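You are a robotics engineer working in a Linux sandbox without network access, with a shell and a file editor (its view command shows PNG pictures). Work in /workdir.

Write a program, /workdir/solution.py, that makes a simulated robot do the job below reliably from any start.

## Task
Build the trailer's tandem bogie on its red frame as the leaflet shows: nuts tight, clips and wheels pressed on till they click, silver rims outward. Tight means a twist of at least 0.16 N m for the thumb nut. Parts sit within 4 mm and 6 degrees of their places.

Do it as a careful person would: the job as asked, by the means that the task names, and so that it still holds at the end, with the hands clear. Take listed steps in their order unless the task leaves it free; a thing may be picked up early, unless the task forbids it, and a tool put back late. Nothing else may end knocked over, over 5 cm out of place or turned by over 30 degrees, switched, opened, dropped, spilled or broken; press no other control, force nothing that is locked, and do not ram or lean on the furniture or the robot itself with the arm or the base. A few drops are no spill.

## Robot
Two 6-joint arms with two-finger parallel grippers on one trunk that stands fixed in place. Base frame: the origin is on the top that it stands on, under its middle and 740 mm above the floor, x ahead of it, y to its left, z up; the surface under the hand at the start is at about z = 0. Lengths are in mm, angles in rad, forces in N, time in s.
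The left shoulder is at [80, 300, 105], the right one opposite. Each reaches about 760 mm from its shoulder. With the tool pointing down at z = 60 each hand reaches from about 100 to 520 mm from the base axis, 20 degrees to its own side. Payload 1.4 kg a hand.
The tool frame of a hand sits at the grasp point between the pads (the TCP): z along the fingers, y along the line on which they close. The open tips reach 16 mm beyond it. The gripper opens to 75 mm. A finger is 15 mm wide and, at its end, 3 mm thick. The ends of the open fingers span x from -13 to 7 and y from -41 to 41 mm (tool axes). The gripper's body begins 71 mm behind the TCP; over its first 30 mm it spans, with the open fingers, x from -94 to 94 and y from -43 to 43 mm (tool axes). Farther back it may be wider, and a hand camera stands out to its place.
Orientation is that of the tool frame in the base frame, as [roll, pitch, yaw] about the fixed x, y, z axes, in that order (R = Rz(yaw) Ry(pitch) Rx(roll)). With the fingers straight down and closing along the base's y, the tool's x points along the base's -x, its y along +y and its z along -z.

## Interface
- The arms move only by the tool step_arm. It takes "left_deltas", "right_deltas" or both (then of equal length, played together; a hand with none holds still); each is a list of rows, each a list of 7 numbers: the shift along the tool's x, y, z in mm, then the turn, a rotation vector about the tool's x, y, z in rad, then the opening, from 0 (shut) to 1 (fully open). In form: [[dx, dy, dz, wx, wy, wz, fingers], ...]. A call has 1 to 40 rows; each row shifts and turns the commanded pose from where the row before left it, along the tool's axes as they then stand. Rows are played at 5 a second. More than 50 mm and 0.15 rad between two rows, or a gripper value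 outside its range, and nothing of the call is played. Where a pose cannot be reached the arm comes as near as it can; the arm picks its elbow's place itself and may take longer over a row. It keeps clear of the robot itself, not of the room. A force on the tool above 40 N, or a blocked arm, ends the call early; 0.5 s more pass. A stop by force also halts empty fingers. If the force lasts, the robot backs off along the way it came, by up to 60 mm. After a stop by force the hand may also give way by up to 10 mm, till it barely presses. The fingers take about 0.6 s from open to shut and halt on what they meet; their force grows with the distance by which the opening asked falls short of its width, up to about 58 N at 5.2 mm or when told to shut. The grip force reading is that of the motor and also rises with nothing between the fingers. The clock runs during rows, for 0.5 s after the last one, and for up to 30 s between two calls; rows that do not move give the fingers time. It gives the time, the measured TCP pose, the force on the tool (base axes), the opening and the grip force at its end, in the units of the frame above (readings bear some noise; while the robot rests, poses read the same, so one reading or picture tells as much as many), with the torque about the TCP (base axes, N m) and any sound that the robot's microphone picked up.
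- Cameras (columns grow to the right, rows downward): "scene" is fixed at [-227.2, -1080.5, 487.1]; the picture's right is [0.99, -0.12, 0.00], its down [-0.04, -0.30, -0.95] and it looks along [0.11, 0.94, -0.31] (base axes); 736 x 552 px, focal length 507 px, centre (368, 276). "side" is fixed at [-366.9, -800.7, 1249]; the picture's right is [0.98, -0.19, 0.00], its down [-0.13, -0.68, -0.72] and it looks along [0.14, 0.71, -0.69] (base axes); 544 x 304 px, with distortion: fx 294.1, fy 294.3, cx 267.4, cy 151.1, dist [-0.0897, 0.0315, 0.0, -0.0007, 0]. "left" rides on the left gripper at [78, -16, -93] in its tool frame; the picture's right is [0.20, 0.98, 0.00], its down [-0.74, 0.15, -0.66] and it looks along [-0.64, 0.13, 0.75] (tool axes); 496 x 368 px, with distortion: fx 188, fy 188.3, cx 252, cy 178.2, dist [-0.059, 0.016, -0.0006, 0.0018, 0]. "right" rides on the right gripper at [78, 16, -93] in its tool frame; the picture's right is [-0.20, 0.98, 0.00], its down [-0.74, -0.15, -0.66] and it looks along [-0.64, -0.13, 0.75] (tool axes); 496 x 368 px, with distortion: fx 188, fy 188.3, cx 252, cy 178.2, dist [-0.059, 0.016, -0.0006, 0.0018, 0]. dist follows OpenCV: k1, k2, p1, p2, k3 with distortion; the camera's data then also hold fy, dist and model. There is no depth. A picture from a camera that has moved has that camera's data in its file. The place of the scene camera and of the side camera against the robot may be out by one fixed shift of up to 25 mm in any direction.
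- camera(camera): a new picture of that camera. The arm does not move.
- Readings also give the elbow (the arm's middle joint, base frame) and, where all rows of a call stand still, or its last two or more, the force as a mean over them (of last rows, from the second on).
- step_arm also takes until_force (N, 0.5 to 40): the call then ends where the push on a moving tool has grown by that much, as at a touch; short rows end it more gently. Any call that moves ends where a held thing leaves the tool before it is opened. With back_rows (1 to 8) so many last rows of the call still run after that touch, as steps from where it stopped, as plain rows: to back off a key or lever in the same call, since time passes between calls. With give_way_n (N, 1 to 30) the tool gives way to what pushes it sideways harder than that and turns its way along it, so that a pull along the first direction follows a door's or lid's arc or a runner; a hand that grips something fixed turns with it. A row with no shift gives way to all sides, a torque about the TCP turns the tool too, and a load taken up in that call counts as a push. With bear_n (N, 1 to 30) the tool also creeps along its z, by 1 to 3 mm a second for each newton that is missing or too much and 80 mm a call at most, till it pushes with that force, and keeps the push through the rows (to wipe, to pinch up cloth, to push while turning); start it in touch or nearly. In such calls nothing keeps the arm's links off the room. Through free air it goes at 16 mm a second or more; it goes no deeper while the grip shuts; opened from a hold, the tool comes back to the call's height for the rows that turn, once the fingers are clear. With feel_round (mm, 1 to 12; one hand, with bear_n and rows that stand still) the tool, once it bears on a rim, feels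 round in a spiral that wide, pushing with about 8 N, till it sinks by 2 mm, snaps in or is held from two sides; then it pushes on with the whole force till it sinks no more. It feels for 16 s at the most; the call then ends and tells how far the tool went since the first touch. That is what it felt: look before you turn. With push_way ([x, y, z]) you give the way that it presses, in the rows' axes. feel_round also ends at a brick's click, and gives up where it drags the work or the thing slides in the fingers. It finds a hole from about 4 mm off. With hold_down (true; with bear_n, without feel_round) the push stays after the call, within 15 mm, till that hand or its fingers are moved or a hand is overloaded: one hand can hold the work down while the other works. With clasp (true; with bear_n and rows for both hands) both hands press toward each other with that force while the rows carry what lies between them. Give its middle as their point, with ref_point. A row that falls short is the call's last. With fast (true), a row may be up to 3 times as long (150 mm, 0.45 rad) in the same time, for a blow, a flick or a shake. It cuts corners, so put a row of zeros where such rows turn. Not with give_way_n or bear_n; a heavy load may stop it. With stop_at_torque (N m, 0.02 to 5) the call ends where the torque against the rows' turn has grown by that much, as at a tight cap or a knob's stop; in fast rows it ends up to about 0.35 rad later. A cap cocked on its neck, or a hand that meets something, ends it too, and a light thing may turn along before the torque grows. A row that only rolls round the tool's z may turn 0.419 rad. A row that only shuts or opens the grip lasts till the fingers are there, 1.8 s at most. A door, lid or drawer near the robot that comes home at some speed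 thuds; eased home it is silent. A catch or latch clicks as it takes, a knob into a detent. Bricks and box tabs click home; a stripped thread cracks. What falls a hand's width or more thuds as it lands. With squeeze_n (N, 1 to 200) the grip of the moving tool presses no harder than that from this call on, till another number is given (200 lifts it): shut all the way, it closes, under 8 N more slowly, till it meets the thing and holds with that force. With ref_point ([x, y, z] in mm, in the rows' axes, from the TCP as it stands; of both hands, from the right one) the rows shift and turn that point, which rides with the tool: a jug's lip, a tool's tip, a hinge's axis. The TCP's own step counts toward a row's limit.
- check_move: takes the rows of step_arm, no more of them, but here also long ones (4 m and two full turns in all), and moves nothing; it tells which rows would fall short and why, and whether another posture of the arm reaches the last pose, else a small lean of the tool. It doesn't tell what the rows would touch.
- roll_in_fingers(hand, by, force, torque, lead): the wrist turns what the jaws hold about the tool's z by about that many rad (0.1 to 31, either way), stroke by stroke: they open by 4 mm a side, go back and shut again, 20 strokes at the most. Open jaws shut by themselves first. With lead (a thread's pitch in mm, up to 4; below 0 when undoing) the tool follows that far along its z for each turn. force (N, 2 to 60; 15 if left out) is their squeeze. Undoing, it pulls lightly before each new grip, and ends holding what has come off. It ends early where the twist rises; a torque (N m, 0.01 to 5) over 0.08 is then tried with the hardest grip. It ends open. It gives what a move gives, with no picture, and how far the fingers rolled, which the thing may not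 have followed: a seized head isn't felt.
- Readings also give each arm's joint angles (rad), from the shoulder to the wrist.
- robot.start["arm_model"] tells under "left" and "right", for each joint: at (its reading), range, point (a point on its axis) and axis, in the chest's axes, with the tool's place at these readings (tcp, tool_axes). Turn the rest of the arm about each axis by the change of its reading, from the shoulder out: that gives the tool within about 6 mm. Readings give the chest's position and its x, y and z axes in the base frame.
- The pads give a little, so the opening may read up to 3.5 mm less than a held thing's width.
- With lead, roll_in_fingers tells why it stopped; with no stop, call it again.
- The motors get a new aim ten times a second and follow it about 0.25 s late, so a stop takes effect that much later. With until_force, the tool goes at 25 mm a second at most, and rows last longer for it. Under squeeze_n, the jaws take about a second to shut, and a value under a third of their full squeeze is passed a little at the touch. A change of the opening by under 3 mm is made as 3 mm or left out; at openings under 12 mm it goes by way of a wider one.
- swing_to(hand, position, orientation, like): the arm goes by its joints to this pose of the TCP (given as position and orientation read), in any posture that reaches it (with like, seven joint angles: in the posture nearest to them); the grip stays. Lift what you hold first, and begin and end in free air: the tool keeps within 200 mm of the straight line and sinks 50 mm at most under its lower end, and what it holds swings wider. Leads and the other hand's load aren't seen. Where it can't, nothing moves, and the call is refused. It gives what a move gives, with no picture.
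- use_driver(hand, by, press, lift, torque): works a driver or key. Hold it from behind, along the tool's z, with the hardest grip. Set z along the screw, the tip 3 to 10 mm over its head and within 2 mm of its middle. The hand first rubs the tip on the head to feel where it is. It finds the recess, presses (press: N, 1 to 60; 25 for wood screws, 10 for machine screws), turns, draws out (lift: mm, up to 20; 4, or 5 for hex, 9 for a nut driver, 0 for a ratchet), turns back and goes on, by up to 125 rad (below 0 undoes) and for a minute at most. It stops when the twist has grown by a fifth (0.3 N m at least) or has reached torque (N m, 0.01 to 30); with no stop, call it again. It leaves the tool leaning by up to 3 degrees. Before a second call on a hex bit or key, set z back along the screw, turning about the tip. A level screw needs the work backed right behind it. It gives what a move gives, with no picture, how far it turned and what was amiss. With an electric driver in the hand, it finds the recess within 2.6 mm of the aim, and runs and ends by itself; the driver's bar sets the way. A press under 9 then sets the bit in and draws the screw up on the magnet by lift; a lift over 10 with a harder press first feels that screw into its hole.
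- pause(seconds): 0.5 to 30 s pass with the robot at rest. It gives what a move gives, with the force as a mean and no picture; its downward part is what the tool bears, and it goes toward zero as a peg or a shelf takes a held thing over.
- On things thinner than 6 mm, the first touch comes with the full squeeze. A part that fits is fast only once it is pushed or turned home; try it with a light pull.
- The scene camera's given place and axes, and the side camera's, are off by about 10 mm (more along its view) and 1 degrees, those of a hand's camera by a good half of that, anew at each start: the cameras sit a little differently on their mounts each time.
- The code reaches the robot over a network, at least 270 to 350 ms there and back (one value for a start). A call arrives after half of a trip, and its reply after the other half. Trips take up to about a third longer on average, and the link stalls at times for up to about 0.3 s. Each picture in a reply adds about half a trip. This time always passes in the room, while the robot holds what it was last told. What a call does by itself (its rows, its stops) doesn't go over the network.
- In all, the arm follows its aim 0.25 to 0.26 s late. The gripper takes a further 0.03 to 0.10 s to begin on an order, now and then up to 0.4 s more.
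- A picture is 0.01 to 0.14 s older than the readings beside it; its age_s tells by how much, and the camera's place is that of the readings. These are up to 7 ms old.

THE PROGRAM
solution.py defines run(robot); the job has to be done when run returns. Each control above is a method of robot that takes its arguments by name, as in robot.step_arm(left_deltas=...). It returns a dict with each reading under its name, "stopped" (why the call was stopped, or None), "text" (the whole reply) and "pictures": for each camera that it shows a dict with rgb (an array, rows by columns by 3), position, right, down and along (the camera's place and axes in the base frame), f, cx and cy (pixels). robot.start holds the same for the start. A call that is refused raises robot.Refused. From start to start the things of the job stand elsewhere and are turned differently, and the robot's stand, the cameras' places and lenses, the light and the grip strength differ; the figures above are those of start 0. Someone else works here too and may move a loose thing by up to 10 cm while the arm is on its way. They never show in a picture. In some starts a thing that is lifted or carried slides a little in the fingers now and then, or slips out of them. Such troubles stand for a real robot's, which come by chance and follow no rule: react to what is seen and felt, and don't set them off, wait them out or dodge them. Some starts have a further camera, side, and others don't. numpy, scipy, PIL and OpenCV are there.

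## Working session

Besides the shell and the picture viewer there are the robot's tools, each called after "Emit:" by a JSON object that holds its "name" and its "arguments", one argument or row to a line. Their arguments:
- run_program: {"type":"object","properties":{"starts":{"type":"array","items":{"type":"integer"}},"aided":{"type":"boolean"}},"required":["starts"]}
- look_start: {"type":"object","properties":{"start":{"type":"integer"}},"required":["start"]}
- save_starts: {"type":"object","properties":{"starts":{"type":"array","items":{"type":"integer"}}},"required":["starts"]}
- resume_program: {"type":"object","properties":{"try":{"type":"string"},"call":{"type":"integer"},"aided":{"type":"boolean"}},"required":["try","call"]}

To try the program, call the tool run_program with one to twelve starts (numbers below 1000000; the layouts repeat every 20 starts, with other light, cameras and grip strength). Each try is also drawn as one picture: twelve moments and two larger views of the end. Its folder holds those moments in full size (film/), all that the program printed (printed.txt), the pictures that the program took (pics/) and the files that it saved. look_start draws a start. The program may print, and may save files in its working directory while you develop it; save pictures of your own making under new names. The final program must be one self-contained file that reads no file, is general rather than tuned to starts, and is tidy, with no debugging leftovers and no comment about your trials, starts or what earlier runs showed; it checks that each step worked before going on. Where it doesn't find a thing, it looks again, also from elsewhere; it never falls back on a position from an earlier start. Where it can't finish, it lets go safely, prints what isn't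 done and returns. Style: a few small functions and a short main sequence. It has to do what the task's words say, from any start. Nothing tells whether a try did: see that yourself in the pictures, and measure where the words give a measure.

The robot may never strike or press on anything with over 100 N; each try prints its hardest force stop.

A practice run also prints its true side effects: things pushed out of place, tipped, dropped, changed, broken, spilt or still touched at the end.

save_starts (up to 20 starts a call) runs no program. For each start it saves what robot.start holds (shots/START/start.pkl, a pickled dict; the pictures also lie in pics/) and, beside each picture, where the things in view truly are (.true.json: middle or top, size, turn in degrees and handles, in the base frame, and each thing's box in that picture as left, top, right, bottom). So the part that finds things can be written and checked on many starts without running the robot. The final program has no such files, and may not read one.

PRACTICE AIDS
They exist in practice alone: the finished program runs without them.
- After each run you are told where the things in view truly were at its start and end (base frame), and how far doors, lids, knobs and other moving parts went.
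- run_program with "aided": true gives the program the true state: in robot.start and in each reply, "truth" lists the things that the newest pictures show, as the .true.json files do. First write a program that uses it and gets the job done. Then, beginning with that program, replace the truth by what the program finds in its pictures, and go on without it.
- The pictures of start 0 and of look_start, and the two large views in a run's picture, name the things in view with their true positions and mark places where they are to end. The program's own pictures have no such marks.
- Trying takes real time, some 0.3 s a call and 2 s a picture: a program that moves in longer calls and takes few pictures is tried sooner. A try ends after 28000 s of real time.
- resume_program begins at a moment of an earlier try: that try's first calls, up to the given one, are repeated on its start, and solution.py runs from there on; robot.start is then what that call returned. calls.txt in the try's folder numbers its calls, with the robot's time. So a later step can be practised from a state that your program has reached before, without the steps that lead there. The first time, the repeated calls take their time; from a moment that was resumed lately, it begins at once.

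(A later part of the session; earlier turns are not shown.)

```bash
cd /workdir; cat src/a_geometry.py src/b_shapes.py
```

```text
"""Builds the trailer's tandem bogie: springs, washers, thumb nuts, axles, clips, wheels.

Both hand cameras survey the table and calibrate the arms on the red frame. Every part is
found by fitting its shape to pictures, gripped in a way that both its pick and its seat allow
(by way of a free spot on the table if need be), put on, and checked in a picture.
Lengths are in mm, angles in rad; a pose is a 4 x 4 matrix, and most functions take stacks.
"""
import itertools
from collections import namedtuple
from contextlib import contextmanager, suppress
from copy import copy
from functools import cache

import cv2
import numpy as np
from scipy.optimize import least_squares, linear_sum_assignment
from scipy.spatial import ConvexHull
from scipy.spatial.transform import Rotation

RNG = np.random.default_rng(0)
DEG = np.pi / 180
X, Y, Z = np.eye(3)


# ---------------------------------------------------------------- poses and kinematics

def shift(p):
    p = np.asarray(p, float)
    T = np.zeros(p.shape[:-1] + (4, 4)) + np.eye(4)
    T[..., :3, 3] = p
    return T


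def twist(x):
    """The pose of a shift and a rotation vector, given as six numbers."""
    x = np.asarray(x, float)
    T = shift(x[..., :3])
    T[..., :3, :3] = Rotation.from_rotvec(x[..., 3:].reshape(-1, 3)).as_matrix().reshape(x.shape[:-1] + (3, 3))
    return T


def untwist(T):
    w = Rotation.from_matrix(T[..., :3, :3].reshape(-1, 3, 3)).as_rotvec()
    return np.concatenate([T[..., :3, 3], w.reshape(T.shape[:-2] + (3,))], -1)


def turn(axis, angle):
    """The turn about X, Y or Z."""
    k = int(np.argmax(axis))
    i, j = (k + 1) % 3, (k + 2) % 3
    T = np.zeros(np.shape(angle) + (4, 4)) + np.eye(4)
    T[..., i, i] = T[..., j, j] = np.cos(angle)
    T[..., j, i] = np.sin(angle)
    T[..., i, j] = -T[..., j, i]
    return T


def inv(T):
    out = np.zeros(T.shape) + np.eye(4)
    out[..., :3, :3] = T[..., :3, :3].swapaxes(-1, -2)
    out[..., :3, 3:] = -out[..., :3, :3] @ T[..., :3, 3:]
    return out


def apply(T, points):
    return np.asarray(points, T.dtype) @ T[..., :3, :3].swapaxes(-1, -2) + T[..., None, :3, 3]


def place(T):
    return T[..., :3, 3]


def length(v):
    return np.linalg.norm(v, axis=-1)


def unit(v):
    return v / (length(v)[..., None] + 1e-12)


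JOINT_AXES = Z, Y, Y, Y, X, Z
LINKS = shift([[0, 0, 0], [20, 0, 0], [0, 0, 264], [-60, 0, 245], [0, 0, 74], [0, 0, 0]])
TOOL = shift([44, 0, 166.3])
LOWER = np.array([-2.5, -1.536, .4, -1.536, -1.536, -2.059])
UPPER = np.array([2.5, 2.059, 3.054, 1.536, 1.536, 2.059])


def chain(q):
    """The poses of the six joints and of the tool, from the shoulder."""
    poses = [np.eye(4)]
    for k, axis in enumerate(JOINT_AXES):
        poses.append(poses[-1] @ LINKS[k] @ turn(axis, q[..., k]))
    return poses[1:] + [poses[-1] @ TOOL]


def forward(q):
    return chain(q)[-1]


def inverse(T):
    """The joint angles for a tool pose given from the shoulder; NaN where it is too far."""
    wrist = place(T @ inv(TOOL))
    pan = np.arctan2(wrist[..., 1], wrist[..., 0])
    M = turn(Z, -pan) @ T
    roll, pitch = -np.arcsin(np.clip(M[..., 1, 2], -1, 1)), np.arctan2(M[..., 0, 2], M[..., 2, 2]) % (2 * np.pi)
    M = turn(X, -roll) @ turn(Y, -pitch) @ M
    out, up = length(wrist[..., :2]) - 20 - 74 * np.sin(pitch), wrist[..., 2] - 74 * np.cos(pitch)
    upper, fore = 264, np.hypot(60, 245)
    cosine = (out ** 2 + up ** 2 - upper ** 2 - fore ** 2) / (2 * upper * fore)
    bend = np.arccos(np.where(abs(cosine) < 1, cosine, np.nan))
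    lift = np.arctan2(out, up) - np.arctan2(fore * np.sin(bend), upper + fore * np.cos(bend))
    elbow = bend + np.arctan2(60, 245)
    return np.stack([pan, lift, elbow, pitch - lift - elbow, roll, np.arctan2(M[..., 1, 0], M[..., 0, 0])], -1)


def leeway(q):
    """How far the joints are from their nearest limit; negative where out of reach."""
    return np.nan_to_num(np.minimum(q - LOWER, UPPER - q).min(-1), nan=-1)
# ---------------------------------------------------------------- shapes

RED, DARK, GREY, LIGHT, BRASS, ORANGE, ANY = range(7)


def box(x, y, z):
    return np.array(list(itertools.product(x, y, z)), float)


def lathe(*rings, sides=32):
    """The corners of a round body about z, from its (radius, z) rings."""
    a = np.arange(sides) * 2 * np.pi / sides
    return np.concatenate([np.c_[r * np.cos(a), r * np.sin(a), 0 * a + z] for r, z in rings])


class Shape:
    """A body of convex (corners, paint) solids, with points along its edges and on its faces."""

    def __init__(self, *solids):
        self.hulls = [ConvexHull(corners) for corners, _ in solids]
        self.paints = np.array([paint for _, paint in solids])
        planes = [np.unique(hull.equations.round(5), axis=0) for hull in self.hulls]
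        self.planes = np.array([np.resize(p, (max(map(len, planes)), 4)) for p in planes], np.float32)
        self.corners = np.concatenate([hull.points for hull in self.hulls])
        self.radius = length(self.corners).max()
        self.grain = np.sqrt(sum(hull.area for hull in self.hulls) / 500)
        self.edges = self.edge_points(np.clip(self.radius / 25, 1.5, 3))

    def outside(self, points, owner):
        """Which points of the owners' surfaces are neither buried in another solid nor a mere seam."""
        gap = (self.planes[..., :3] @ points.T.astype(np.float32) + self.planes[..., 3:]).max(1)
        gap[owner, np.arange(len(owner))] = 1
        return (gap > np.where(self.paints[:, None] == self.paints[owner], .02, -.02)).all(0)

    def edge_points(self, step):
        """Rows of: point, direction times length, the normals of the two faces, paint."""
        rows = []
        for k, hull in enumerate(self.hulls):
            for f, j in np.argwhere(hull.neighbors > np.arange(len(hull.neighbors))[:, None]):
                first, second = hull.equations[[f, hull.neighbors[f, j]], :3]
                if first @ second < .9999:
                    a, b = hull.points[np.delete(hull.simplices[f], j)]
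                    n = max(1, round(length(b - a) / step))
                    rows += [[*(a + (b - a) * (i + .5) / n), *(b - a) / n, *first, *second, k] for i in range(n)]
        rows = np.array(rows)
        rows = rows[self.outside(rows[:, :3], rows[:, 12].astype(int))]
        rows[:, 12] = self.paints[rows[:, 12].astype(int)]
        return rows

    @cache
    def skin(self, count=9000):
        """Points spread over the faces, and their paints."""
        triangles = np.concatenate([hull.points[hull.simplices] for hull in self.hulls])
        owner = np.repeat(np.arange(len(self.hulls)), [len(hull.simplices) for hull in self.hulls])
        area = np.cumsum(length(np.cross(triangles[:, 1] - triangles[:, 0], triangles[:, 2] - triangles[:, 0])))
        k = np.arange(count) + .5
        which = np.searchsorted(area, k / count * area[-1])
        a, b = np.sqrt(k * .7548777 % 1), k * .5698403 % 1
        points = (np.c_[1 - a, a * (1 - b), a * b][..., None] * triangles[which]).sum(1)
        keep = self.outside(points, owner[which])
        return points[keep], self.paints[owner[which][keep]]

    def depth(self, points):
        """How deep points lie within the body; negative outside."""
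        gaps = self.planes[..., :3] @ points.reshape(-1, 3).T.astype(np.float32) + self.planes[..., 3:]
        return -gaps.max(1).min(0).reshape(points.shape[:-1])

    def hides(self, eye, points, slack=.15):
        """Which points the body hides from the eye."""
        gap = self.planes[..., :3] @ points.T.astype(np.float32) + self.planes[..., 3:] + np.float32(slack)
        slope = self.planes[..., :3] @ (eye - points).T.astype(np.float32)
        entering = slope < -1e-4
        t = -gap / np.where(entering, slope, np.maximum(slope, 1e-4))
        return (np.where(entering, t, 0).max(1).clip(0) < np.where(entering, 1, t).min(1)).any(0)


def frame_shape():
    solids = [(box((-55, 55), (-125, 125), (0, 8)), GREY)]
    solids += [(box((-34, 34), (y - 5.9, y + 5.9), (8, 23.5)), RED) for y in (-105.5, 0, 105.5)]
    for x in (-34, 34):
        solids += [(box((x - 4.9, x + 4.9), (-115, 115), (8, 25.8)), RED),
                   (np.r_[box((x - 10, x + 10), (-34, 34), [25.8]), box((x - 10, x + 10), (-20, 20), [40])], RED),
                   (lathe((3, 40), (3, 69.2), sides=16) + x * X, ANY)]
        solids += [(box((x + 8 * s, x + 10 * s), (-20, 20), (40, 46.2)), RED) for s in (-1, 1)]
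    return Shape(*solids)


def spring_shape():
    leaves = (27.5, -11, -7), (37, -7, -4), (48, -4, -1), (64, -1, 1)
    solids = [(box((-7, 7), (-y, y), z), DARK) for y, *z in leaves] + [(lathe((3.6, .9), (3.6, 1.05), sides=16), DARK)]
    for s in (-1, 1):
        solids.append((box((-7.3, 7.3), (24 * s, 27.5 * s), (-11, 1.3)), LIGHT))
        solids += [(np.r_[box((-7, 7), (5.75 * e, 8.25 * e), (1, 9)), box((-7, 7), (7.2 * e, 8.25 * e), [11.4])]
                    + 52.4 * s * Y, LIGHT) for e in (-1, 1)]
    return Shape(*solids)


def ring_shape(radius, half, hole, side, face):
    solids = [(lathe((radius, .05 - half), (radius, half - .05)), side)]
    for s in (-1, 1):
        solids += [(lathe((radius, s * (half - .1)), (radius, s * half)), face),
                   (lathe((hole, s * (half - .1)), (hole, s * (half + .3)), sides=16), DARK)]
    return Shape(*solids)


def axle_shape():
    solids = [(box((-4.8, 4.8), (-4.8, 4.8), (-43, 43)), DARK)]
    for s in (-1, 1):
        solids += [(lathe((7, 43 * s), (16, 46 * s), (16, 59 * s)), LIGHT),
                   (lathe((3, 59 * s), (3, 86 * s), sides=12), GREY)]
    return Shape(*solids)


def clip_shape():
    legs = [(box((-7, 7), (9 * s, 12 * s), (-7.5, 4.5)), ORANGE) for s in (-1, 1)]
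    return Shape((box((-7, 7), (-12, 12), (4.5, 7.5)), ORANGE), *legs)


def wheel_shape(*offsets):
    solids = [(lathe((34, -13), (39.6, -12.3), (43, -9), (43, 9), (39.6, 12.3), (34, 13), sides=40), DARK),
              (lathe((21, 12), (21, 13.3)), ANY), (lathe((21, -12), (21, -13.3)), ANY)]
    return Shape(*[(corners + z * Z, paint) for z in offsets for corners, paint in solids])


FINGER_RINGS = (16, 7, -4.4, 0, 2.8), (-11, 7.1, -28.5, .8, 7.5), (-56, 7, -68, 3.75, 26.5)
FINGER = np.array([box(x, (inner, outer), [z]) for z, *x, inner, outer in FINGER_RINGS])
FINGER_POINTS = np.concatenate([box((-1, 2, 4.5), (0, 2.8), [16]),
                                *np.linspace(FINGER[0], FINGER[1], 7), *np.linspace(FINGER[1], FINGER[2], 5)[1:]])
BODY_POINTS = np.concatenate([box(np.linspace(-94, 94, 9), np.linspace(-43, 43, 5), [-71]),
                              box((-94, 100), (-40, -20, 0, 20, 40), [-115]),
                              lathe((40, -166), (40, -240), sides=8) - 44 * X])
PAD = np.array([1, 0, 12])
WIDEST = 75


def finger_points(opening):
    """Points on both fingers in the tool frame, for each opening."""
    one = FINGER_POINTS + np.multiply.outer(opening, Y / 2)[..., None, :]
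    return np.concatenate([one, one * [1, -1, 1]], -2)


@cache
def hand_shape(opening):
    """The fingers in the tool frame, with the edges that stand free of the gripper's body."""
    shape = Shape(*[((np.concatenate(FINGER[k:k + 2]) + opening / 2 * Y) * [1, s, 1], DARK) for k in (0, 1) for s in (-1, 1)])
    shape.edges = shape.edges[shape.edges[:, 2] > -42]
    return shape


class Kind:
    """One sort of part, about its own middle.

    A grip is (point between the pads, closing axis, width); the hand may come from any side of that axis,
    and the first grip is the one to mount it with. A part comes to its seat from "entry" mm away. "play" is how
    far the hand may stay above its planned height in picking, and how far the part may stop short of its seat."""

    def __init__(self, name, shape, paint, grips, seats, rests, flips, turns, entry, play):
        self.name, self.shape, self.paint, self.entry, self.play = name, shape, paint, entry, play
        self.seats, self.rests, self.round = np.array(seats), np.array(rests), turns > 2
        self.symmetries = np.concatenate([turn(Z, np.arange(turns) * 2 * np.pi / turns) @ F for F in (SAME, *flips)])
        self.across = grips[0][1]
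        self.widths = np.array([width for *_, width in grips for _ in (1, -1)], float)
        around = turn(Y, np.arange(APPROACHES) * 2 * np.pi / APPROACHES) @ shift(-PAD)
        self.grips = np.array([shift(point) @ ONTO[np.argmax(axis)] @ side @ around
                               for point, axis, _ in grips for side in (SAME, turn(Z, np.pi))])
        fingers = apply(self.grips, finger_points(self.widths + 2)[:, None])
        self.usable = (shape.depth(fingers) < 0).all(-1)


SAME, FLIP, ON_X, ON_Y = np.eye(4), turn(X, np.pi), turn(Y, -np.pi / 2), turn(X, np.pi / 2)
ONTO = turn(Z, np.pi / 2), SAME, ON_Y
APPROACHES = 36
RAILS, AXLES, AXLE_HEIGHT = (-34, 34), (-52.4, 52.4), 57

FRAME = frame_shape()
SPRING = Kind("leaf spring", spring_shape(), DARK, [((0, 0, -3), X, 14)] + [((0, y, 9.2), Y, 16.5) for y in AXLES],
              [shift([x, 0, 51]) for x in RAILS], (SAME, ON_X, FLIP), [], 2, 38, (3, 9.5))
WASHER = Kind("washer", ring_shape(9, 4, 3.5, ANY, LIGHT), LIGHT, [((0, 0, 0), Y, 18)],
              [shift([x, 0, 56]) for x in RAILS], (SAME, ON_Y), [FLIP], 24, 27, (4, 6))
NUT = Kind("thumb nut", ring_shape(12.5, 5.4, 3.3, BRASS, BRASS), BRASS, [((0, 0, 0), Y, 25)],
           [shift([x, 0, 65.5]) for x in RAILS], (SAME, ON_Y), [FLIP], 24, 18, (4, 6))
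AXLE = Kind("axle", axle_shape(), DARK, [((0, 0, 0), X, 10)],
            [shift([0, y, AXLE_HEIGHT]) @ turn(Z, np.pi / 2) @ ON_Y for y in AXLES], [ON_Y], [FLIP], 4, 21, (4, 4))
CLIP = Kind("clip", clip_shape(), ORANGE, [((0, 0, 1), Y, 24), ((0, 0, 1), X, 14)],
            [shift([x, y, 60]) for x in RAILS for y in AXLES], (SAME, ON_X, ON_Y, FLIP), [], 2, 19, (4, 8.6))
WHEEL = Kind("wheel", wheel_shape(0), DARK, [((0, 25, 0), Z, 26)],
             [shift([72 * s, y, AXLE_HEIGHT]) @ turn(Z, s * np.pi / 2) @ ON_Y for s in (-1, 1) for y in AXLES],
             (ON_Y, SAME), [], 18, 38, (4, 8))
SPRING.usable[2:] &= SPRING.grips[2:, :, 2, 2] < .3
WHEEL.usable &= WHEEL.grips[..., 1, 2] < -.8
KINDS = SPRING, WASHER, NUT, AXLE, CLIP, WHEEL
CRADLED = -28.7, 28.7
PAIR = copy(WHEEL)
PAIR.shape, PAIR.rests = wheel_shape(*CRADLED), WHEEL.rests[:1]
```

```bash
cd /workdir; cat src/c_vision.py src/d_calibration.py
```

```text
# ---------------------------------------------------------------- pictures and shape fitting

def ramp(x, low, high):
    return np.clip((x - low) / (high - low), 0, 1)


def sample(image, uv, kind=cv2.INTER_CUBIC):
    return cv2.remap(image, uv.astype(np.float32), None, kind)


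class View:
    """An undistorted picture of a hand camera, with how much each pixel looks like each paint."""
    SIZE = 544, 408

    def __init__(self, arm, picture, q, opening):
        self.arm, self.q, self.opening = arm, q, round(opening, 1)
        self.f, self.centre = picture["f"], np.array(self.SIZE) / 2
        K = [[self.f, 0, picture["cx"] - .5], [0, picture.get("fy", self.f), picture["cy"] - .5], [0, 0, 1]]
        plain = [[self.f, 0, self.centre[0]], [0, self.f, self.centre[1]], [0, 0, 1]]
        uv = cv2.initUndistortRectifyMap(np.array(K), np.array(picture.get("dist", np.zeros(5)), float), None,
                                         np.array(plain), self.SIZE, cv2.CV_32FC2)[0]
        self.rgb = sample(np.ascontiguousarray(picture["rgb"]), uv)
        self.inside = ((uv > 2) & (uv < np.array(picture["rgb"].shape[1::-1]) - 3)).all(-1)
        self.inside[[0, -1]] = self.inside[:, [0, -1]] = False
        self.develop()

    def develop(self):
        """Takes over the arm's calibration."""
        self.pose = self.arm.tool(self.q) @ self.arm.mount
        bodies = [hull.points for hull in hand_shape(self.opening).hulls] + GRIPPER_BODY
        self.clear = self.inside & ~self.cover([apply(inv(self.arm.mount), body) for body in bodies], 2)
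        self.read_paints()

    def cover(self, bodies, grow):
        """The pixels behind convex bodies that are given in the camera's frame."""
        mask = np.zeros(self.SIZE[::-1], np.uint8)
        for corners in bodies:
            cv2.fillConvexPoly(mask, cv2.convexHull(self.pixels(corners).round().astype(np.int32)), 1)
        return cv2.dilate(mask, np.ones((2 * grow + 1,) * 2)) > 0

    def read_paints(self):
        """Maps from -100 (unlike a paint) to 100, and of how tan the wood is; 0 where the picture doesn't tell."""
        log = np.log(cv2.GaussianBlur(self.rgb, (0, 0), .7).astype(np.float32) + 6)
        tones = np.stack([log[..., 1], log[..., 0] - log[..., 1], log[..., 1] - log[..., 2]])
        wood = self.clear & (abs(tones[1] - .17) < .13) & (abs(tones[2] - .34) < .2)
        if wood.sum() > 5000:
            self.arm.wood.append(np.median(tones[:, wood], 1))
        usual = np.r_[self.arm.wood[-1][0], np.median(self.arm.wood, 0)[1:] - [.14, .25]].astype(np.float32)
        light, warm, yellow = tones - usual[:, None, None]
        tan, hue = (warm + yellow) / 2, warm / yellow.clip(.1)
        grey = ramp(tan, .14, .06)
        hole = ramp(cv2.morphologyEx(light, cv2.MORPH_BLACKHAT, np.ones((13, 13))), .4, .8) * ramp(light, -.2, -.6)
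        dark = np.max([grey * ramp(light, -.15, -.45), ramp(light, -1, -1.4) * ramp(tan, .35, .2), hole], 0)
        maps = np.stack([ramp(warm, .45, .75) * ramp(hue, 1.8, 2.8),
                         dark,
                         grey,
                         grey * ramp(light, -.6, -.3),
                         ramp(yellow, .5, .8) * ramp(hue, .52, .42),
                         ramp(warm, .35, .5) * ramp(yellow, .45, .65) * ramp(hue, .42, .52)])
        self.maps = (maps * 200 - 100).astype(np.int8) * self.clear
        self.tan = np.where(self.clear & (tan > .11) & (tan < .45) & (light > -1.1), tan * 500, 0).astype(np.uint8)

    def pixels(self, points):
        """Where points given in the camera's frame show."""
        return points[..., :2] * (self.f / np.maximum(points[..., 2:], 5)) + self.centre.astype(points.dtype)

    def cells(self, points):
        """The flat indices of those pixels; the picture's border for what is out of view."""
        u, v = np.moveaxis((self.pixels(points) + .5).astype(np.int32), -1, 0)
        return v.clip(0, self.SIZE[1] - 1) * self.SIZE[0] + u.clip(0, self.SIZE[0] - 1)


GRIPPER_BODY = [box((-75, -12), (-46, 46), (-150, -54))]


def sphere_points(n):
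    z = 1 - (2 * np.arange(n) + 1) / n
    a = np.arange(n) * np.pi * (3 - 5 ** .5)
    return np.c_[np.sqrt(1 - z * z) * np.cos(a), np.sqrt(1 - z * z) * np.sin(a), z]


SIGHTS = sphere_points(400)
INNER, OUTER = 130, 70


@cache
def templates(shape):
    """For each line of sight: points that show the shape's paints, then points just around it."""
    points, paints = shape.skin()
    cell = shape.grain / 2
    size = int(2 * shape.radius / cell) + 12
    out = []
    for sight in SIGHTS:
        across = unit(np.cross(sight, [.6, .8, 0]))
        axes = np.array([across, np.cross(sight, across), sight])
        order = np.argsort(points @ sight)
        ij = (points[order] @ axes[:2].T / cell + size / 2).astype(int)
        front = np.full((size, size), -1, np.float32)
        front[ij[:, 0], ij[:, 1]] = order
        body = cv2.morphologyEx((front >= 0).astype(np.uint8), cv2.MORPH_CLOSE, np.ones((2, 2))) | (front >= 0)
        front[paints[front.astype(int)] == ANY] = -1
        near = cv2.dilate(front, np.ones((7, 7)))
        inner, outer = front[front >= 0].astype(int), np.argwhere((near >= 0) & (body == 0))
        inner = inner[np.argsort(paints[inner], kind="stable")]
        weight = np.cumsum(np.bincount(paints[inner])[paints[inner]] ** -.45)
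        inner = inner[np.searchsorted(weight, (np.arange(INNER) + .5) / INNER * weight[-1])]
        outer = outer[np.linspace(0, len(outer) - 1, OUTER).astype(int)]
        beside = near[outer[:, 0], outer[:, 1]].astype(int)
        around = np.c_[(outer + .5 - size / 2) * cell, points[beside] @ sight] @ axes
        out.append(np.c_[np.r_[points[inner], around], paints[np.r_[inner, beside]]])
    out = np.array(out, np.float32)
    return out[..., :3].copy(), out[..., 3].astype(np.int32) * np.prod(View.SIZE, dtype=np.int32)


def likeness(shape, poses, views):
    """For each pose, the sum over the views of how well the paints fit: 1 for a perfect one."""
    points, layers = templates(shape)
    weights = np.r_[np.full(INNER, .005 / INNER), np.full(OUTER, -.005 / OUTER)].astype(np.float32)
    total = 0
    for view in views:
        M = (inv(view.pose) @ poses).astype(np.float32)
        sight = (place(inv(M)) @ SIGHTS.T).argmax(-1)
        total = total + view.maps.ravel()[layers[sight] + view.cells(apply(M, points[sight]))] @ weights
    return total


def nudge(T, x):
    """A pose shifted, and turned about its own origin, by six numbers in the outer frame's axes."""
    return shift(place(T)) @ twist(x) @ shift(-place(T)) @ T


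def climb(shape, T, views, spread, rounds=7, count=120):
    """The pose near T with the best likeness, by a cloud of poses that draws together."""
    mean, root = np.zeros(6), np.diag(spread)
    for _ in range(rounds):
        x = mean + RNG.standard_normal((count, len(root))) @ root
        best = x[np.argsort(-likeness(shape, nudge(T, x), views))[:count // 8]]
        root = np.linalg.qr(np.r_[(best - best.mean(0)) * np.sqrt(.75 / len(best)), root * .5], "r")
        mean = best.mean(0)
    return nudge(T, mean)


def outline(shape, T, view, screens):
    """The shape's visible edge points: place in the camera's frame, pixel, outward normal, weight."""
    M = inv(view.pose) @ T
    eye, e = place(inv(M)), shape.edges
    sight = unit(eye - e[:, :3])
    first, second = (e[:, 6:9] * sight).sum(1), (e[:, 9:12] * sight).sum(1)
    rim = first * second < 0
    crease = ((e[:, 6:9] * e[:, 9:12]).sum(1) < .7) & (np.minimum(first, second) > .1)
    keep = (rim | crease) & view.clear.ravel()[view.cells(apply(M, e[:, :3]))]
    for other, pose in [(shape, T), *screens]:
        A = inv(pose)
        keep[keep] = ~other.hides(place(A @ view.pose), apply(A @ T, e[keep, :3]), .15 if pose is T else -.5)
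    e = e[keep]
    points = apply(M, e[:, :3])
    uv = view.pixels(points)
    along, out = (view.pixels(points + d @ M[:3, :3].T * .01) - uv for d in (e[:, 3:6], e[:, 6:9] + e[:, 9:12]))
    normal = unit(along[:, ::-1] * [-1, 1])
    normal *= np.where((normal * out).sum(1) < 0, -1, 1)[:, None]
    return points, uv, normal, np.minimum(length(along) * 100, 3), e[:, 12].astype(int), rim[keep]


def edge_offsets(view, uv, normal, paint, rim, reach):
    """How far along its normal the likeliest edge in the picture lies from each point, and how clear it is."""
    s = np.arange(-reach - 1.5, reach + 1.6, .5)
    at = uv[:, None] + s[:, None] * normal[:, None]
    side = (normal[:, ::-1] * [-.7, .7])[:, None]
    image = view.rgb.astype(np.float32)
    colour = sample(image, at) + sample(image, at + side) + sample(image, at - side)
    slope = length(colour[:, 3:] - colour[:, :-3]) / 4.5
    s = (s[4:-1] + s[1:-4]) / 2
    before, here, after = slope[:, :-2], slope[:, 1:-1], slope[:, 2:]
    merit = np.sqrt(here) * (here > before) * (here >= after) * np.exp(-(s / reach) ** 2)
    u, v = np.moveaxis((at + .5).astype(int), -1, 0)
    fits = view.maps[paint.clip(0, ANY - 1)[:, None], v.clip(0, view.SIZE[1] - 1), u.clip(0, view.SIZE[0] - 1)]
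    within, beyond = fits[:, :-5] / 200 + .5, fits[:, 5:] / 200 + .5
    merit *= np.where((paint == ANY)[:, None], 1, (.3 + within) * np.where(rim[:, None], 1.4 - beyond, 1))
    pick = np.arange(len(uv)), merit.argmax(1)
    a, b, c = before[pick], here[pick], after[pick]
    return s[pick[1]] + .25 * (a - c) / np.minimum(a - 2 * b + c, -1e-6), ramp(b, 2, 10) * (merit[pick] > 0)


def edge_terms(shape, T, view, reach, screens=()):
    """The normal equations for a nudge of T towards the picture's edges; edge length found, and expected."""
    points, uv, normal, weight, paint, rim = outline(shape, T, view, screens)
    if len(uv) < 6:
        return np.zeros((6, 6)), np.zeros(6), 0, 0
    offset, clearness = edge_offsets(view, uv, normal, paint, rim, reach)
    pull = np.c_[normal, -(normal * points[:, :2]).sum(1) / points[:, 2]] * view.f / points[:, 2:] @ view.pose[:3, :3].T
    J = np.c_[pull, np.cross(apply(view.pose, points) - place(T), pull)]
    w = weight * clearness / (1 + (4 * offset / reach) ** 2) ** 2
    return J.T @ (J * w[:, None]), J.T @ (w * offset), weight @ (clearness * np.exp(-(offset / 1.2) ** 2)), weight.sum()


def refine(sightings, T, doubt, expected=None, reaches=(5, 4, 3, 2, 2), screens=()):
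    """Fits a pose to the edges in (shape, view) pairs, loosely held at the expected pose by its six doubts.

    Returns the pose, the share of the edges that was found, and what the pictures alone tell of the pose."""
    expected = T if expected is None else expected
    for reach in reaches:
        H, g, found, total = map(sum, zip(*[edge_terms(shape, T, view, reach, screens) for shape, view in sightings]))
        back = np.r_[place(expected) - place(T), untwist(expected @ inv(T))[3:]]
        hold = 1 / (np.square(doubt) + back ** 2 / 4)
        T = nudge(T, np.linalg.solve(H + np.diag(hold), g + hold * back))
    return T, found / max(total, 10), H
# ---------------------------------------------------------------- calibration

class Mechanism:
    """Where an arm and its camera truly are, for the joint angles that its readings mean."""

    def __init__(self, side):
        self.side, self.sign = side, 1 if side == "left" else -1
        self.shoulder = shift([60, 300 * self.sign, 105])
        self.mount = shift([78, -16 * self.sign, -93]) @ turn(Z, (90 - 11.7 * self.sign) * DEG) @ turn(X, -41.08 * DEG)
        self.pan, self.wood = None, [np.array([4.8, .14, .25])]
        self.adjust(np.zeros(12))

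    def adjust(self, errors):
        """Takes the errors of the six joints' zeros and of the shoulder's pose."""
        self.errors, self.base = errors, self.shoulder @ twist(errors[6:])

    def tool(self, q):
        return self.base @ forward(q + self.errors[:6])

    def joints(self, T):
        return inverse(inv(self.base) @ T) - self.errors[:6]

    def read_joints(self, reply):
        """The joint angles as the motors read them, and less the play of the first joint and the sag of the wrist."""
        T = shift(reply[self.side + "_position"])
        T[:3, :3] = Rotation.from_euler("xyz", reply[self.side + "_orientation"]).as_matrix()
        q = inverse(inv(self.shoulder) @ T)
        self.pan = q[0] if self.pan is None else np.clip(self.pan, q[0] - .11 * DEG, q[0] + .11 * DEG)
        pitch = q[1:4].sum()
        sag = np.array([0, 0, .65 * np.sin(pitch), .3 * np.sin(q[4]) * np.cos(pitch), 0]) * DEG
        return q, np.r_[self.pan, q[1:] + sag]


def doubts(shifts, degrees):
    return np.r_[np.broadcast_to(shifts, 3), np.broadcast_to(degrees, 3) * DEG]


def measure_fingers(arm, views):
    """The tool's pose as the camera sees it by the fingers, and what the pictures tell of it."""
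    for view in views:
        view.pose, view.clear = np.eye(4), view.inside
        view.read_paints()
    sightings = [(hand_shape(view.opening), view) for view in views]
    starts = shift(box(*[np.arange(-10, 11, 5)] * 2, (-8, 0, 8))) @ inv(arm.mount)
    fits = [refine(sightings[:3], T, doubts(20, .1), reaches=(8, 8, 5, 3)) for T in starts]
    T, _, H = refine(sightings, max(fits, key=lambda fit: fit[1])[0], doubts(20, 1), reaches=(4, 3, 2, 2, 2))
    return T, H


def difference(A, B):
    """The nudge that takes the pose B to A."""
    return np.concatenate([place(A) - place(B), untwist(A @ inv(B))[..., 3:]], -1)


def whitener(H, floor):
    """Scales a pose's error by how well a fit with these normal equations, or at best the floor, knows it."""
    spread = np.linalg.inv(H + np.eye(6) * 1e-6) * 1.5 + np.diag(np.square(floor))
    return np.linalg.inv(np.linalg.cholesky(spread))


def solve_arms(arms, fingers, fits, frame):
    """Adjusts the arms and their cameras until the fits of the frame agree; returns the frame's pose."""
    nominal = [Mechanism(arm.side).mount for arm in arms]
    limits = np.tile(np.r_[np.full(6, 2.5 * DEG), doubts(6, .8), doubts(6, .6)], len(arms))
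    groups = [[(view.q, inv(view.pose) @ T, T, whitener(H, doubts(.3, .1)), view.pose)
               for view, T, H in fits if view.arm is arm] for arm in arms]

    def residuals(x):
        pose = nudge(frame, [x[0], x[1], 0, 0, 0, x[2]])
        out = [x[3:] / limits]
        for arm, own, mount, (tips, H), group in zip(arms, x[3:].reshape(-1, 18), nominal, fingers, groups):
            arm.adjust(own[:12])
            arm.mount = mount @ twist(own[12:])
            out.append(whitener(H * .05, doubts(.1, .05)) @ difference(inv(arm.mount), tips))
            if group:
                q, _, T, W, camera = map(np.array, zip(*group))
                miss = (W @ difference(camera @ inv(arm.tool(q) @ arm.mount) @ pose, T)[..., None])[..., 0]
                out.append((miss / (1 + (miss ** 2).sum(1, keepdims=True) / 15) ** .35).ravel())
        return np.concatenate(out)

    start = np.concatenate([np.zeros(3)] + [np.r_[a.errors, untwist(inv(m) @ a.mount)] for a, m in zip(arms, nominal)])
    x = least_squares(residuals, start, x_scale=np.r_[5, 5, .02, limits], max_nfev=25).x
    residuals(x)
    return nudge(frame, [x[0], x[1], 0, 0, 0, x[2]])


def lying(x, y, yaw, z=0):
    return shift(np.stack(np.broadcast_arrays(x, y, z), -1)) @ turn(Z, yaw)


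def find_frame(views):
    """The frame's rough pose on the table."""
    x, y, yaw = box(np.arange(130, 540, 15), np.arange(-240, 200, 15), np.arange(0, 180, 12) * DEG).T
    poses = lying(x, y, yaw)
    best = np.argsort(-likeness(FRAME, poses, views[::2]))[:3]
    found = np.array([climb(FRAME, T, views, doubts((10, 10, 0), (0, 0, 6)), 4, 64) for T in poses[best]])
    return found[likeness(FRAME, found, views).argmax()]


def calibrate(arms, views):
    """Calibrates both arms from their views of their own fingers and of the frame; returns the frame's pose."""
    fingers = [measure_fingers(arm, [view for view in views if view.arm is arm]) for arm in arms]
    for arm, (tips, _) in zip(arms, fingers):
        arm.mount = inv(tips)
    for view in views:
        view.develop()
    frame = find_frame(views)
    for spread in (doubts(20, 4), doubts(6, 1), None):
        fits = []
        for view in views:
            T = frame if spread is None else climb(FRAME, frame, [view], spread, 9)
            T, share, H = refine([(FRAME, view)], T, doubts(10, 3), reaches=(5, 4, 3, 2, 2))
            if share > .4 and likeness(FRAME, T[None], [view])[0] > .15:
                fits.append((view, T, H))
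        frame = solve_arms(arms, fingers, fits, frame)
        for view in views:
            view.develop()
    return frame
```

```bash
cd /workdir; cat src/e_finding.py src/f_heights.py src/g_motion.py
```

```text
# ---------------------------------------------------------------- finding the parts

class Part:
    def __init__(self, kind, pose, quality=1):
        self.kind, self.pose, self.quality = kind, pose, quality
        self.seat = self.bound = None
        self.seen_by, self.silver, self.fast, self.checked = [], 0, False, False


def bottom(shape, T):
    return apply(T, shape.corners)[..., 2].min(-1)


def upright(kind, T):
    """For a round part that doesn't lie flat, the same pose with its y axis as steep as it gets."""
    return T @ turn(Z, np.arctan2(-T[2, 0], T[2, 1])) if kind.round and abs(T[2, 2]) < .9 else T


def levelled(kind, T):
    """The nearest pose in which the part stands square on the table."""
    T = upright(kind, T)
    k = abs(T[2, :3]).argmax()
    axis = np.cross(T[:3, k] * np.sign(T[2, k]), Z)
    T = nudge(T, np.r_[0, 0, 0, unit(axis) * np.arcsin(length(axis))])
    return shift(-bottom(kind.shape, T) * Z) @ T


def views_of(point, views, screens, most):
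    """The nearest views that show a point."""
    seeing = [view for view in views if view.clear.ravel()[view.cells(apply(inv(view.pose), [point]))[0]]
              and not any(shape.hides(place(inv(T) @ view.pose), apply(inv(T), [point]))[0] for shape, T in screens)]
    far = np.array([length(place(view.pose) - point) for view in seeing])
    return [seeing[k] for k in np.argsort(far)[:most] if far[k] < 2 * far.min()]


def fit_pose(kind, T, views, screens, leaning):
    """Fits a loose part's pose from near T, square on its support or free to lean."""
    level = levelled(kind, T)
    T = upright(kind, T) if leaning else shift(place(T) - place(level)) @ level
    doubt = doubts((9, 9, 2), (6, 6, 20) if leaning else (.01, .01, 20))
    T, share, _ = refine([(kind.shape, view) for view in views], T, doubt, level, (4, 3, 2, 2), screens)
    colour = max(likeness(kind.shape, T[None], views)[0] / len(views), 0)
    T = upright(kind, T)
    usual = (.94 if leaning else 1) * (1 if kind.round or T[2, 2] > .7 else .92)
    return Part(kind, T, share ** .6 * colour ** .4 * usual * ramp(bottom(kind.shape, T), -12, -4))


def surest(parts):
    return max(parts, key=lambda part: part.quality)


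def best_guess(kind, rests, point, spread, views):
    """The pose near a point, resting in one of the given ways, in which the paints fit best; and how well."""
    count = 150 if kind.shape.radius < 20 else 600
    poses = np.array([levelled(kind, rest) for rest in rests])[RNG.integers(len(rests), size=count)]
    x, y = (point[:2] + RNG.uniform(-spread, spread, (count, 2))).T
    poses = lying(x, y, RNG.uniform(0, 2 * np.pi, count), RNG.choice([0, 0, 8], count)) @ poses
    T = poses[likeness(kind.shape, poses, views[:4]).argmax()]
    step = np.clip(spread / 3, 2, 8)
    T = climb(kind.shape, T, views, doubts((step, step, 3), (0, 0, 10)), 7, 64)
    return T, likeness(kind.shape, T[None], views)[0] / len(views)


def examine(kind, point, views, screens, spread, guesses=()):
    """The best fit of a part that lies in any pose near a point."""
    guesses = [*guesses, *(best_guess(kind, [rest], point, spread, views)[0] for rest in kind.rests)]
    found = [fit_pose(kind, T, views, screens, False) for T in guesses]
    for part in found[:]:
        T = climb(kind.shape, part.pose, views, doubts(2 + kind.shape.radius / 25, (16, 16, 5)), 9, 96)
        found.append(fit_pose(kind, T, views, screens, True))
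    return surest(found)


SEARCHED = np.stack(np.meshgrid(np.arange(50., 700, 4), np.arange(-560., 640, 4), [0], indexing="ij"), -1)[:, :, 0]


def hot_spots(kind, views, most):
    """Where on the table the views agree on a patch of the part's paint."""
    points = (SEARCHED + (place(levelled(kind, kind.rests[0])) + 3 * Z)).astype(np.float32)
    total, weight = 0, 1e-6
    for view in views:
        seen = apply(inv(view.pose).astype(np.float32), points)
        cells = view.cells(seen)
        w = view.clear.ravel()[cells] / (seen ** 2).sum(-1)
        total, weight = total + w * (view.maps[kind.paint].ravel()[cells] + 100.) / 200, weight + w
    blur = np.ptp(kind.shape.corners, axis=0).min() / 12 + .5
    evidence = cv2.GaussianBlur(total / weight, (0, 0), blur) - cv2.GaussianBlur(total / weight, (0, 0), 4 * blur)
    reach = int(kind.shape.radius / 8) * 2 + 3
    peaks = (evidence == cv2.dilate(evidence, np.ones((reach, reach)))) & (evidence > .04)
    return points[peaks][np.argsort(-evidence[peaks])][:most].astype(float)


def find_parts(kind, views, others, most):
    """The parts of a kind that the views show, the surest first; others are the (shape, pose) of known things."""
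    screens = [(shape, T) for shape, T in others if shape.radius > 40]
    rough = []
    for point in hot_spots(kind, views, 30):
        seeing = views_of(point, views, screens, 6)
        for _ in range(2 if len(seeing) > 1 else 0):
            rough.append(Part(kind, *best_guess(kind, kind.rests, point, kind.shape.radius * .55, seeing)))
    found = []
    for part in distinct(rough, others, .2)[:most + 4]:
        seeing = views_of(place(part.pose), views, screens, 8)
        found += [examine(kind, place(part.pose), seeing, screens, kind.shape.radius / 5)] if seeing else []
    return distinct([part for part in found if bottom(kind.shape, part.pose) < 30], others, .35)[:most]


def distinct(parts, others, least):
    """Those parts of some quality that lie neither in a known thing nor in a surer part."""
    kept = []
    for part in sorted(parts, key=lambda part: -part.quality):
        shape, taken = part.kind.shape, others + [(other.kind.shape, other.pose) for other in kept]
        if part.quality > least and not any(overlap(shape, part.pose, *other) for other in taken):
            kept.append(part)
    return kept


def overlap(shape, T, other, pose):
    """Whether a good part of one body lies within another."""
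    if length(place(T) - place(pose)) < min(shape.radius, other.radius) / 2:
        return True
    return (other.depth(apply(inv(pose) @ T, shape.skin(400)[0])) > -1.5).mean() > .2


HUB, TYRE = lathe((9, 13), (13, 13), (17, 13), sides=16), lathe((27, 13), (31, 13))


def shine(T, views, screens):
    """How much more than a plain one the hub on a wheel's +z side stands out from its tyre; 0 where unseen."""
    total, weight = 0, .02
    for view in views:
        eye, tones = place(inv(T) @ view.pose), []
        for points in apply(T, HUB), apply(T, TYRE):
            cells = view.cells(apply(inv(view.pose), points))
            seen = view.clear.ravel()[cells] & (points[:, 2] > min(T[2, 3] - 24, 24))
            for shape, pose in screens:
                seen &= ~shape.hides(place(inv(pose) @ view.pose), apply(inv(pose), points), -3)
            tones.append(np.log(view.rgb.reshape(-1, 3)[cells[seen]].mean(1) + 6))
        if min(map(len, tones)) > 24:
            w = ramp(unit(eye)[2], .25, .7) * (150 / length(eye)) ** 2
            total, weight = total + w * (np.median(tones[0]) - np.median(tones[1]) - .45), weight + w
    return total / weight


def turn_silver_up(part, views, screens):
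    """Turns a wheel's pose so that its z points out of the silver rim, by these views and, less so, by earlier ones."""
    front, back = shine(part.pose, views, screens), shine(part.pose @ FLIP, views, screens)
    log("shine", round(front, 2), round(back, 2), round(part.silver, 2), show(part.pose))  #D
    evidence = part.silver / 2 + front - back
    part.pose, part.silver = part.pose if evidence >= 0 else part.pose @ FLIP, abs(evidence)
# ---------------------------------------------------------------- what stands in the way

MAP_CORNER, MAP_SIZE = np.array([-200, -720]), (1000, 1440)
LEVELS = np.array([0, 6, 12, 20, 28, 40, 55, 75, 100, 130, 170, 255], np.uint8)
BOARD = 10
CLEARANCE = 14


def carve(views):
    """A map of heights by the millimetre: the lowest level through which the views see wood, or a board's."""
    ground = np.dstack([np.moveaxis(np.mgrid[2:MAP_SIZE[0]:4, 2:MAP_SIZE[1]:4], 0, -1) + MAP_CORNER,
                        np.zeros(np.array(MAP_SIZE) // 4)]).astype(np.float32)
    votes, voters = np.zeros((2,) + LEVELS.shape + ground.shape[:2])
    votes[-1], tan = 2, 0
    for view in views:
        wood = cv2.erode(view.tan, np.ones((3, 3))).ravel()
        for k in np.flatnonzero(LEVELS < place(view.pose)[2] - 40):
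            seen = apply((inv(view.pose) @ shift(LEVELS[k] * Z)).astype(np.float32), ground)
            cells = view.cells(seen)
            near = view.clear.ravel()[cells] & (seen[..., 2] > 20) & ((seen ** 2).sum(-1) < 520 ** 2)
            voters[k] += near
            votes[k] += near & (wood[cells] > 0)
            tan = tan + wood[cells] * near * float(k == 1)
    tan = (tan / votes[1].clip(1)).astype(np.uint8)
    boards = (cv2.medianBlur(tan, 3) > cv2.medianBlur(np.maximum(tan, 85), 51) + 18.) * np.uint8(BOARD)
    boards = cv2.morphologyEx(boards, cv2.MORPH_OPEN, np.ones((7, 7)))
    heights = np.maximum(LEVELS[(votes >= np.maximum(2, .4 * voters)).argmax(0)], boards)
    return cv2.resize(cv2.medianBlur(heights, 3), MAP_SIZE[::-1], interpolation=cv2.INTER_NEAREST)


def open_up(heights):
    """What shows no wood left of the table is the floor; at the back it is the leaflet, which leans away."""
    bare = (heights[100 - MAP_CORNER[0]:600 - MAP_CORNER[0]] == 0).mean(0) > .5
    heights[:, np.flatnonzero(bare).max(initial=1100) - 12:] = 0
    back = heights[470 - MAP_CORNER[0]:, -340 - MAP_CORNER[1]:340 - MAP_CORNER[1]]
    tall = cv2.morphologyEx((back > 90).astype(np.uint8), cv2.MORPH_CLOSE, np.ones((5, 61)))
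    depth = np.maximum.accumulate(cv2.morphologyEx(tall, cv2.MORPH_OPEN, np.ones((5, 61)))).cumsum(0)
    back[depth > 0] = (8 + 2.1 * depth[depth > 0]).clip(0, 255)


def stamp(things):
    """The map of the heights of (shape, pose) pairs."""
    heights = np.zeros(MAP_SIZE, np.uint8)
    solids = [apply(T, hull.points) for shape, T in things for hull in shape.hulls]
    for corners in sorted(solids, key=lambda corners: corners[:, 2].max()):
        rim = cv2.convexHull(((corners[:, :2] - MAP_CORNER)[:, ::-1] * 16).astype(np.int32))
        cv2.fillConvexPoly(heights, rim, round(np.clip(corners[:, 2].max(), 1, 255)), shift=4)
    return heights


def widened(heights, by):
    return cv2.dilate(heights, np.ones((2 * by + 1,) * 2))


def above(heights, points):
    """How far each point lies above a map."""
    i, j = np.moveaxis((points[..., :2] + (.5 - MAP_CORNER).astype(points.dtype)).astype(np.int32), -1, 0)
    return points[..., 2] - heights[i.clip(0, MAP_SIZE[0] - 1), j.clip(0, MAP_SIZE[1] - 1)]


class Room:
    """The heights of the known things, and of everything with a small and with a wide margin."""

    def __init__(self, terrain, things):
        self.known = stamp(things)
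        self.near = widened(np.maximum(terrain, self.known), 2)
        self.wide = widened(self.near, 10)

    def crowding(self, tools, opening):
        """By how much the fingers must stay above these tool poses, and what the closeness of things costs."""
        tools = tools.astype(np.float32)
        fingers = apply(tools, np.concatenate([finger_points(opening), finger_points(opening + CLEARANCE)], -2))
        lift = (1 - above(self.known, fingers)).max(-1).clip(0)
        close = (-above(self.near, fingers).min(-1) - lift).clip(0)
        body = apply(tools, BODY_POINTS)
        tight = (12 - above(self.wide, body).min(-1) - lift).clip(0)
        return lift, np.where(above(self.known, body).min(-1) + lift > 3, close / 2.5 + tight / 4, np.inf)
# ---------------------------------------------------------------- moving

class Trouble(Exception):
    """A step didn't work."""


STIFFNESS = np.array([80, 80, 80, 10, 10, 10]) * 1000
PLAY = np.array([.25, .72, .6, .5, .47, .36]) * DEG
PARKED = np.array([[60, -300, 0], [40, -230, 360]])
RISES = np.array([0, 2, 6, 12, 20, 30, 45, 60, 80, 100, 125])


def subdivided(path):
    """The joint angles along a path, near enough to one another for a row each."""
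    out = [path[:1]]
    for a, b in zip(path, path[1:]):
        poses = forward(np.linspace(a, b, 9))
        steps = 8 * untwist(inv(poses[:-1]) @ poses[1:])
        rows = max(length(steps[:, :3]).max() / 35, length(steps[:, 3:]).max() / .14, abs(b - a).max() / .14)
        out.append(np.linspace(a, b, int(rows) + 2)[1:])
    return np.concatenate(out)


def to_segment(points, a, b):
    along = (((points - a) * (b - a)).sum(-1) / ((b - a) ** 2).sum(-1)).clip(0, 1)
    return length(points - a - along[..., None] * (b - a))


class Arm(Mechanism):
    """One arm of the robot. Friction leaves each joint behind its aim, so the aim leads by the joint's play."""

    def __init__(self, robot, side):
        super().__init__(side)
        self.robot, self.fingers, self.sounds = robot, WIDEST, []
        self.part = self.held = self.grasp = None
        self.note(robot.start)
        self.aim = self.read

    @property
    def pose(self):
        return self.tool(self.q)

    def note(self, reply):
        self.read, self.q = self.read_joints(reply)
        self.opening, self.force, self.torque = (reply[f"{self.side}_{key}"] for key in ("opening", "force", "wrist_torque"))
        self.sounds.append(str(reply.get("heard", "")))

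    def command(self, aims, **options):
        """Takes the motors' aim through these joint angles."""
        aims = np.clip(aims, LOWER + .015, UPPER - .015)
        poses = forward(subdivided(np.array([self.aim, *aims])))
        rows = np.c_[untwist(inv(poses[:-1]) @ poses[1:]), np.full(len(poses) - 1, self.fingers / WIDEST)]
        for k in range(0, len(rows), 40):
            reply = self.robot.step_arm(**{self.side + "_deltas": rows[k:k + 40].tolist()}, **options)
            self.note(reply)
            if reply["stopped"] or "out of reach" in reply["text"] or "now the measured" in reply["text"]:
                self.aim = self.read
                raise Trouble(reply["stopped"] or "the arm fell short")
        self.aim = aims[-1]

    def follow(self, path, **options):
        """Takes the joints through these angles."""
        lead, aims = self.aim - self.read, []
        for before, q in zip([self.q, *path], path):
            way = np.sign(q - before)
            sag = lead - lead.clip(-1.3 * PLAY, 1.3 * PLAY)
            moving = sag + way * np.maximum(way * (lead - sag), .75 * PLAY)
            lead = np.where(abs(q - before) > .07 * DEG, moving, sag + .7 * (lead - sag))
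            aims.append(q + self.read - self.q + lead)
        self.command(aims, **options)

    def relax(self):
        """Stops pressing."""
        self.command(np.linspace(self.aim, self.read, 4)[1:])

    def grip(self, opening, squeeze=200):
        self.fingers = min(opening, WIDEST)
        self.command([self.aim], squeeze_n=squeeze)

    def look(self):
        reply = self.robot.camera(camera=self.side)
        self.sounds.append(str(reply.get("heard", "")))
        keep_picture(self, reply)  #D
        return View(self, reply["pictures"][self.side], self.q, self.opening)

    def solved(self, T):
        q = self.joints(T)
        if (leeway(q) < 0).any():
            raise Trouble("a pose is out of reach")
        return q

    def settle(self, T, within=.8, tries=6):
        """Corrects till the pads are where a tool pose puts them."""
        for _ in range(tries):
            miss = difference(self.pose @ shift(PAD), T @ shift(PAD))
            if length(miss[:3]) < within and length(miss[3:]) < within * DEG:
                break
            self.follow([self.solved(T)])
        log("settle", _, miss[:3], miss[3:] / DEG, level=2)  #D

    def creep(self, T, way, step):
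        """Goes straight along a direction to a tool pose, by small steps till it stalls; returns what is left."""
        left = [np.inf] * 3 + [(place(T) - place(self.pose)) @ way]
        while left[-1] > .7 and left[-1] < left[-4] - 1:
            self.follow([self.solved(shift(-way * max(left[-1] - step, 0)) @ T)])
            left.append((place(T) - place(self.pose)) @ way)
            log("creep", round(left[-1], 1), difference(self.pose, T)[:3] + way * left[-1], self.force, level=3)  #D
        return left[-1]

    def press(self, T, force):
        """Holds the hand's pose, and pushes on the pads with a force."""
        q = self.solved(T)
        rates = place((self.tool(q + np.eye(6) * 1e-4) - self.tool(q)) @ shift(PAD)) * 1e4
        self.command([q + self.read - self.q + rates @ force / STIFFNESS])

    def folding(self, q):
        """The cost of the hand's coming near its own arm, the parked one or the camera's pole."""
        poses = [self.base @ T for T in chain(q + self.errors[:6])]
        balls = apply(poses[-1], [place(self.mount), -90 * Z, 0 * Z])
        shoulder, elbow = place(poses[1])[..., None, :], place(poses[2])[..., None, :]
        gaps = np.min([to_segment(balls, shoulder, elbow), to_segment(balls, shoulder * [1, 1, 0], shoulder),
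                       to_segment(balls, 0 * Z, 400 * Z), to_segment(balls, *PARKED * [1, self.sign, 1]) - 25], 0)
        return ([85, 125, 100] - gaps).max(-1).clip(0) / 4

    def strain(self, tools, rise=30):
        """What it costs to take these tool poses and to rise from them; infinite out of reach."""
        q = self.joints(tools)
        margin = np.minimum(leeway(q), leeway(self.joints(shift(rise * Z) @ tools)))
        cost = 4 * ramp(margin, 18 * DEG, 3 * DEG) ** 2 + 6 * (1 + tools[..., 2, 2]) + self.folding(q)
        return np.where(margin > 3 * DEG, cost, np.inf)

    def extent(self):
        """Points on the hand and on what it holds, in the tool frame."""
        load = [apply(self.held, self.part.kind.shape.skin(150)[0])] if self.part else []
        return np.concatenate([finger_points(max(self.opening, self.fingers))[::2], BODY_POINTS, *load]).astype(np.float32)

    def riser(self, room, T):
        """The joint angles straight up from a tool pose, till the hand is clear or the arm reaches no higher."""
        needed = 20 - above(room.wide, apply(T, self.extent())).min()
        q = self.joints(shift(RISES[:np.searchsorted(RISES, needed) + 1, None] * Z) @ T)
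        return q[np.cumprod(leeway(q) > 2 * DEG) > 0]

    def route(self, room, end):
        """A way by the joints, bent upward as far as the room asks."""
        bends = -abs(RNG.standard_normal((48, 2, 6))) * [0, 1, 1, 1, 0, 0] * np.linspace(0, .5, 48)[:, None, None]
        corners = np.linspace(self.q, end, 7)[[0, 1, 5, 6]] + np.pad(bends, ((0, 0), (1, 1), (0, 0)))
        corners[:, 1:3] = corners[:, 1:3].clip(LOWER + .06, UPPER - .06)
        q = np.concatenate([np.linspace(corners[:, k], corners[:, k + 1], n, axis=1) for k, n in enumerate((9, 26, 9))], 1)
        lack = (20 - above(room.wide, apply(self.tool(q).astype(np.float32), self.extent())).min(-1)).clip(0)
        cost = (lack + 4 * self.folding(q)).mean(1) + abs(np.diff(corners, axis=1)).sum((1, 2)) / 2
        log("route", cost.argmin(), lack[cost.argmin()].max().round(), level=2 if lack[cost.argmin()].max() < 15 else 1)  #D
        return corners[cost.argmin(), 1:]

    def rise(self, room):
        path = self.riser(room, self.pose)[1:]
        if len(path):
            self.follow(path)

    def travel(self, room, T, opening=None):
        """Goes straight up, over everything, and straight down to a tool pose."""
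        self.solved(T)
        self.rise(room)
        self.fingers = self.fingers if opening is None else min(opening, WIDEST)
        down = np.r_[[self.joints(T)], self.riser(room, T)[1:]][::-1]
        self.follow([*self.route(room, down[0]), *down[1:]])
```

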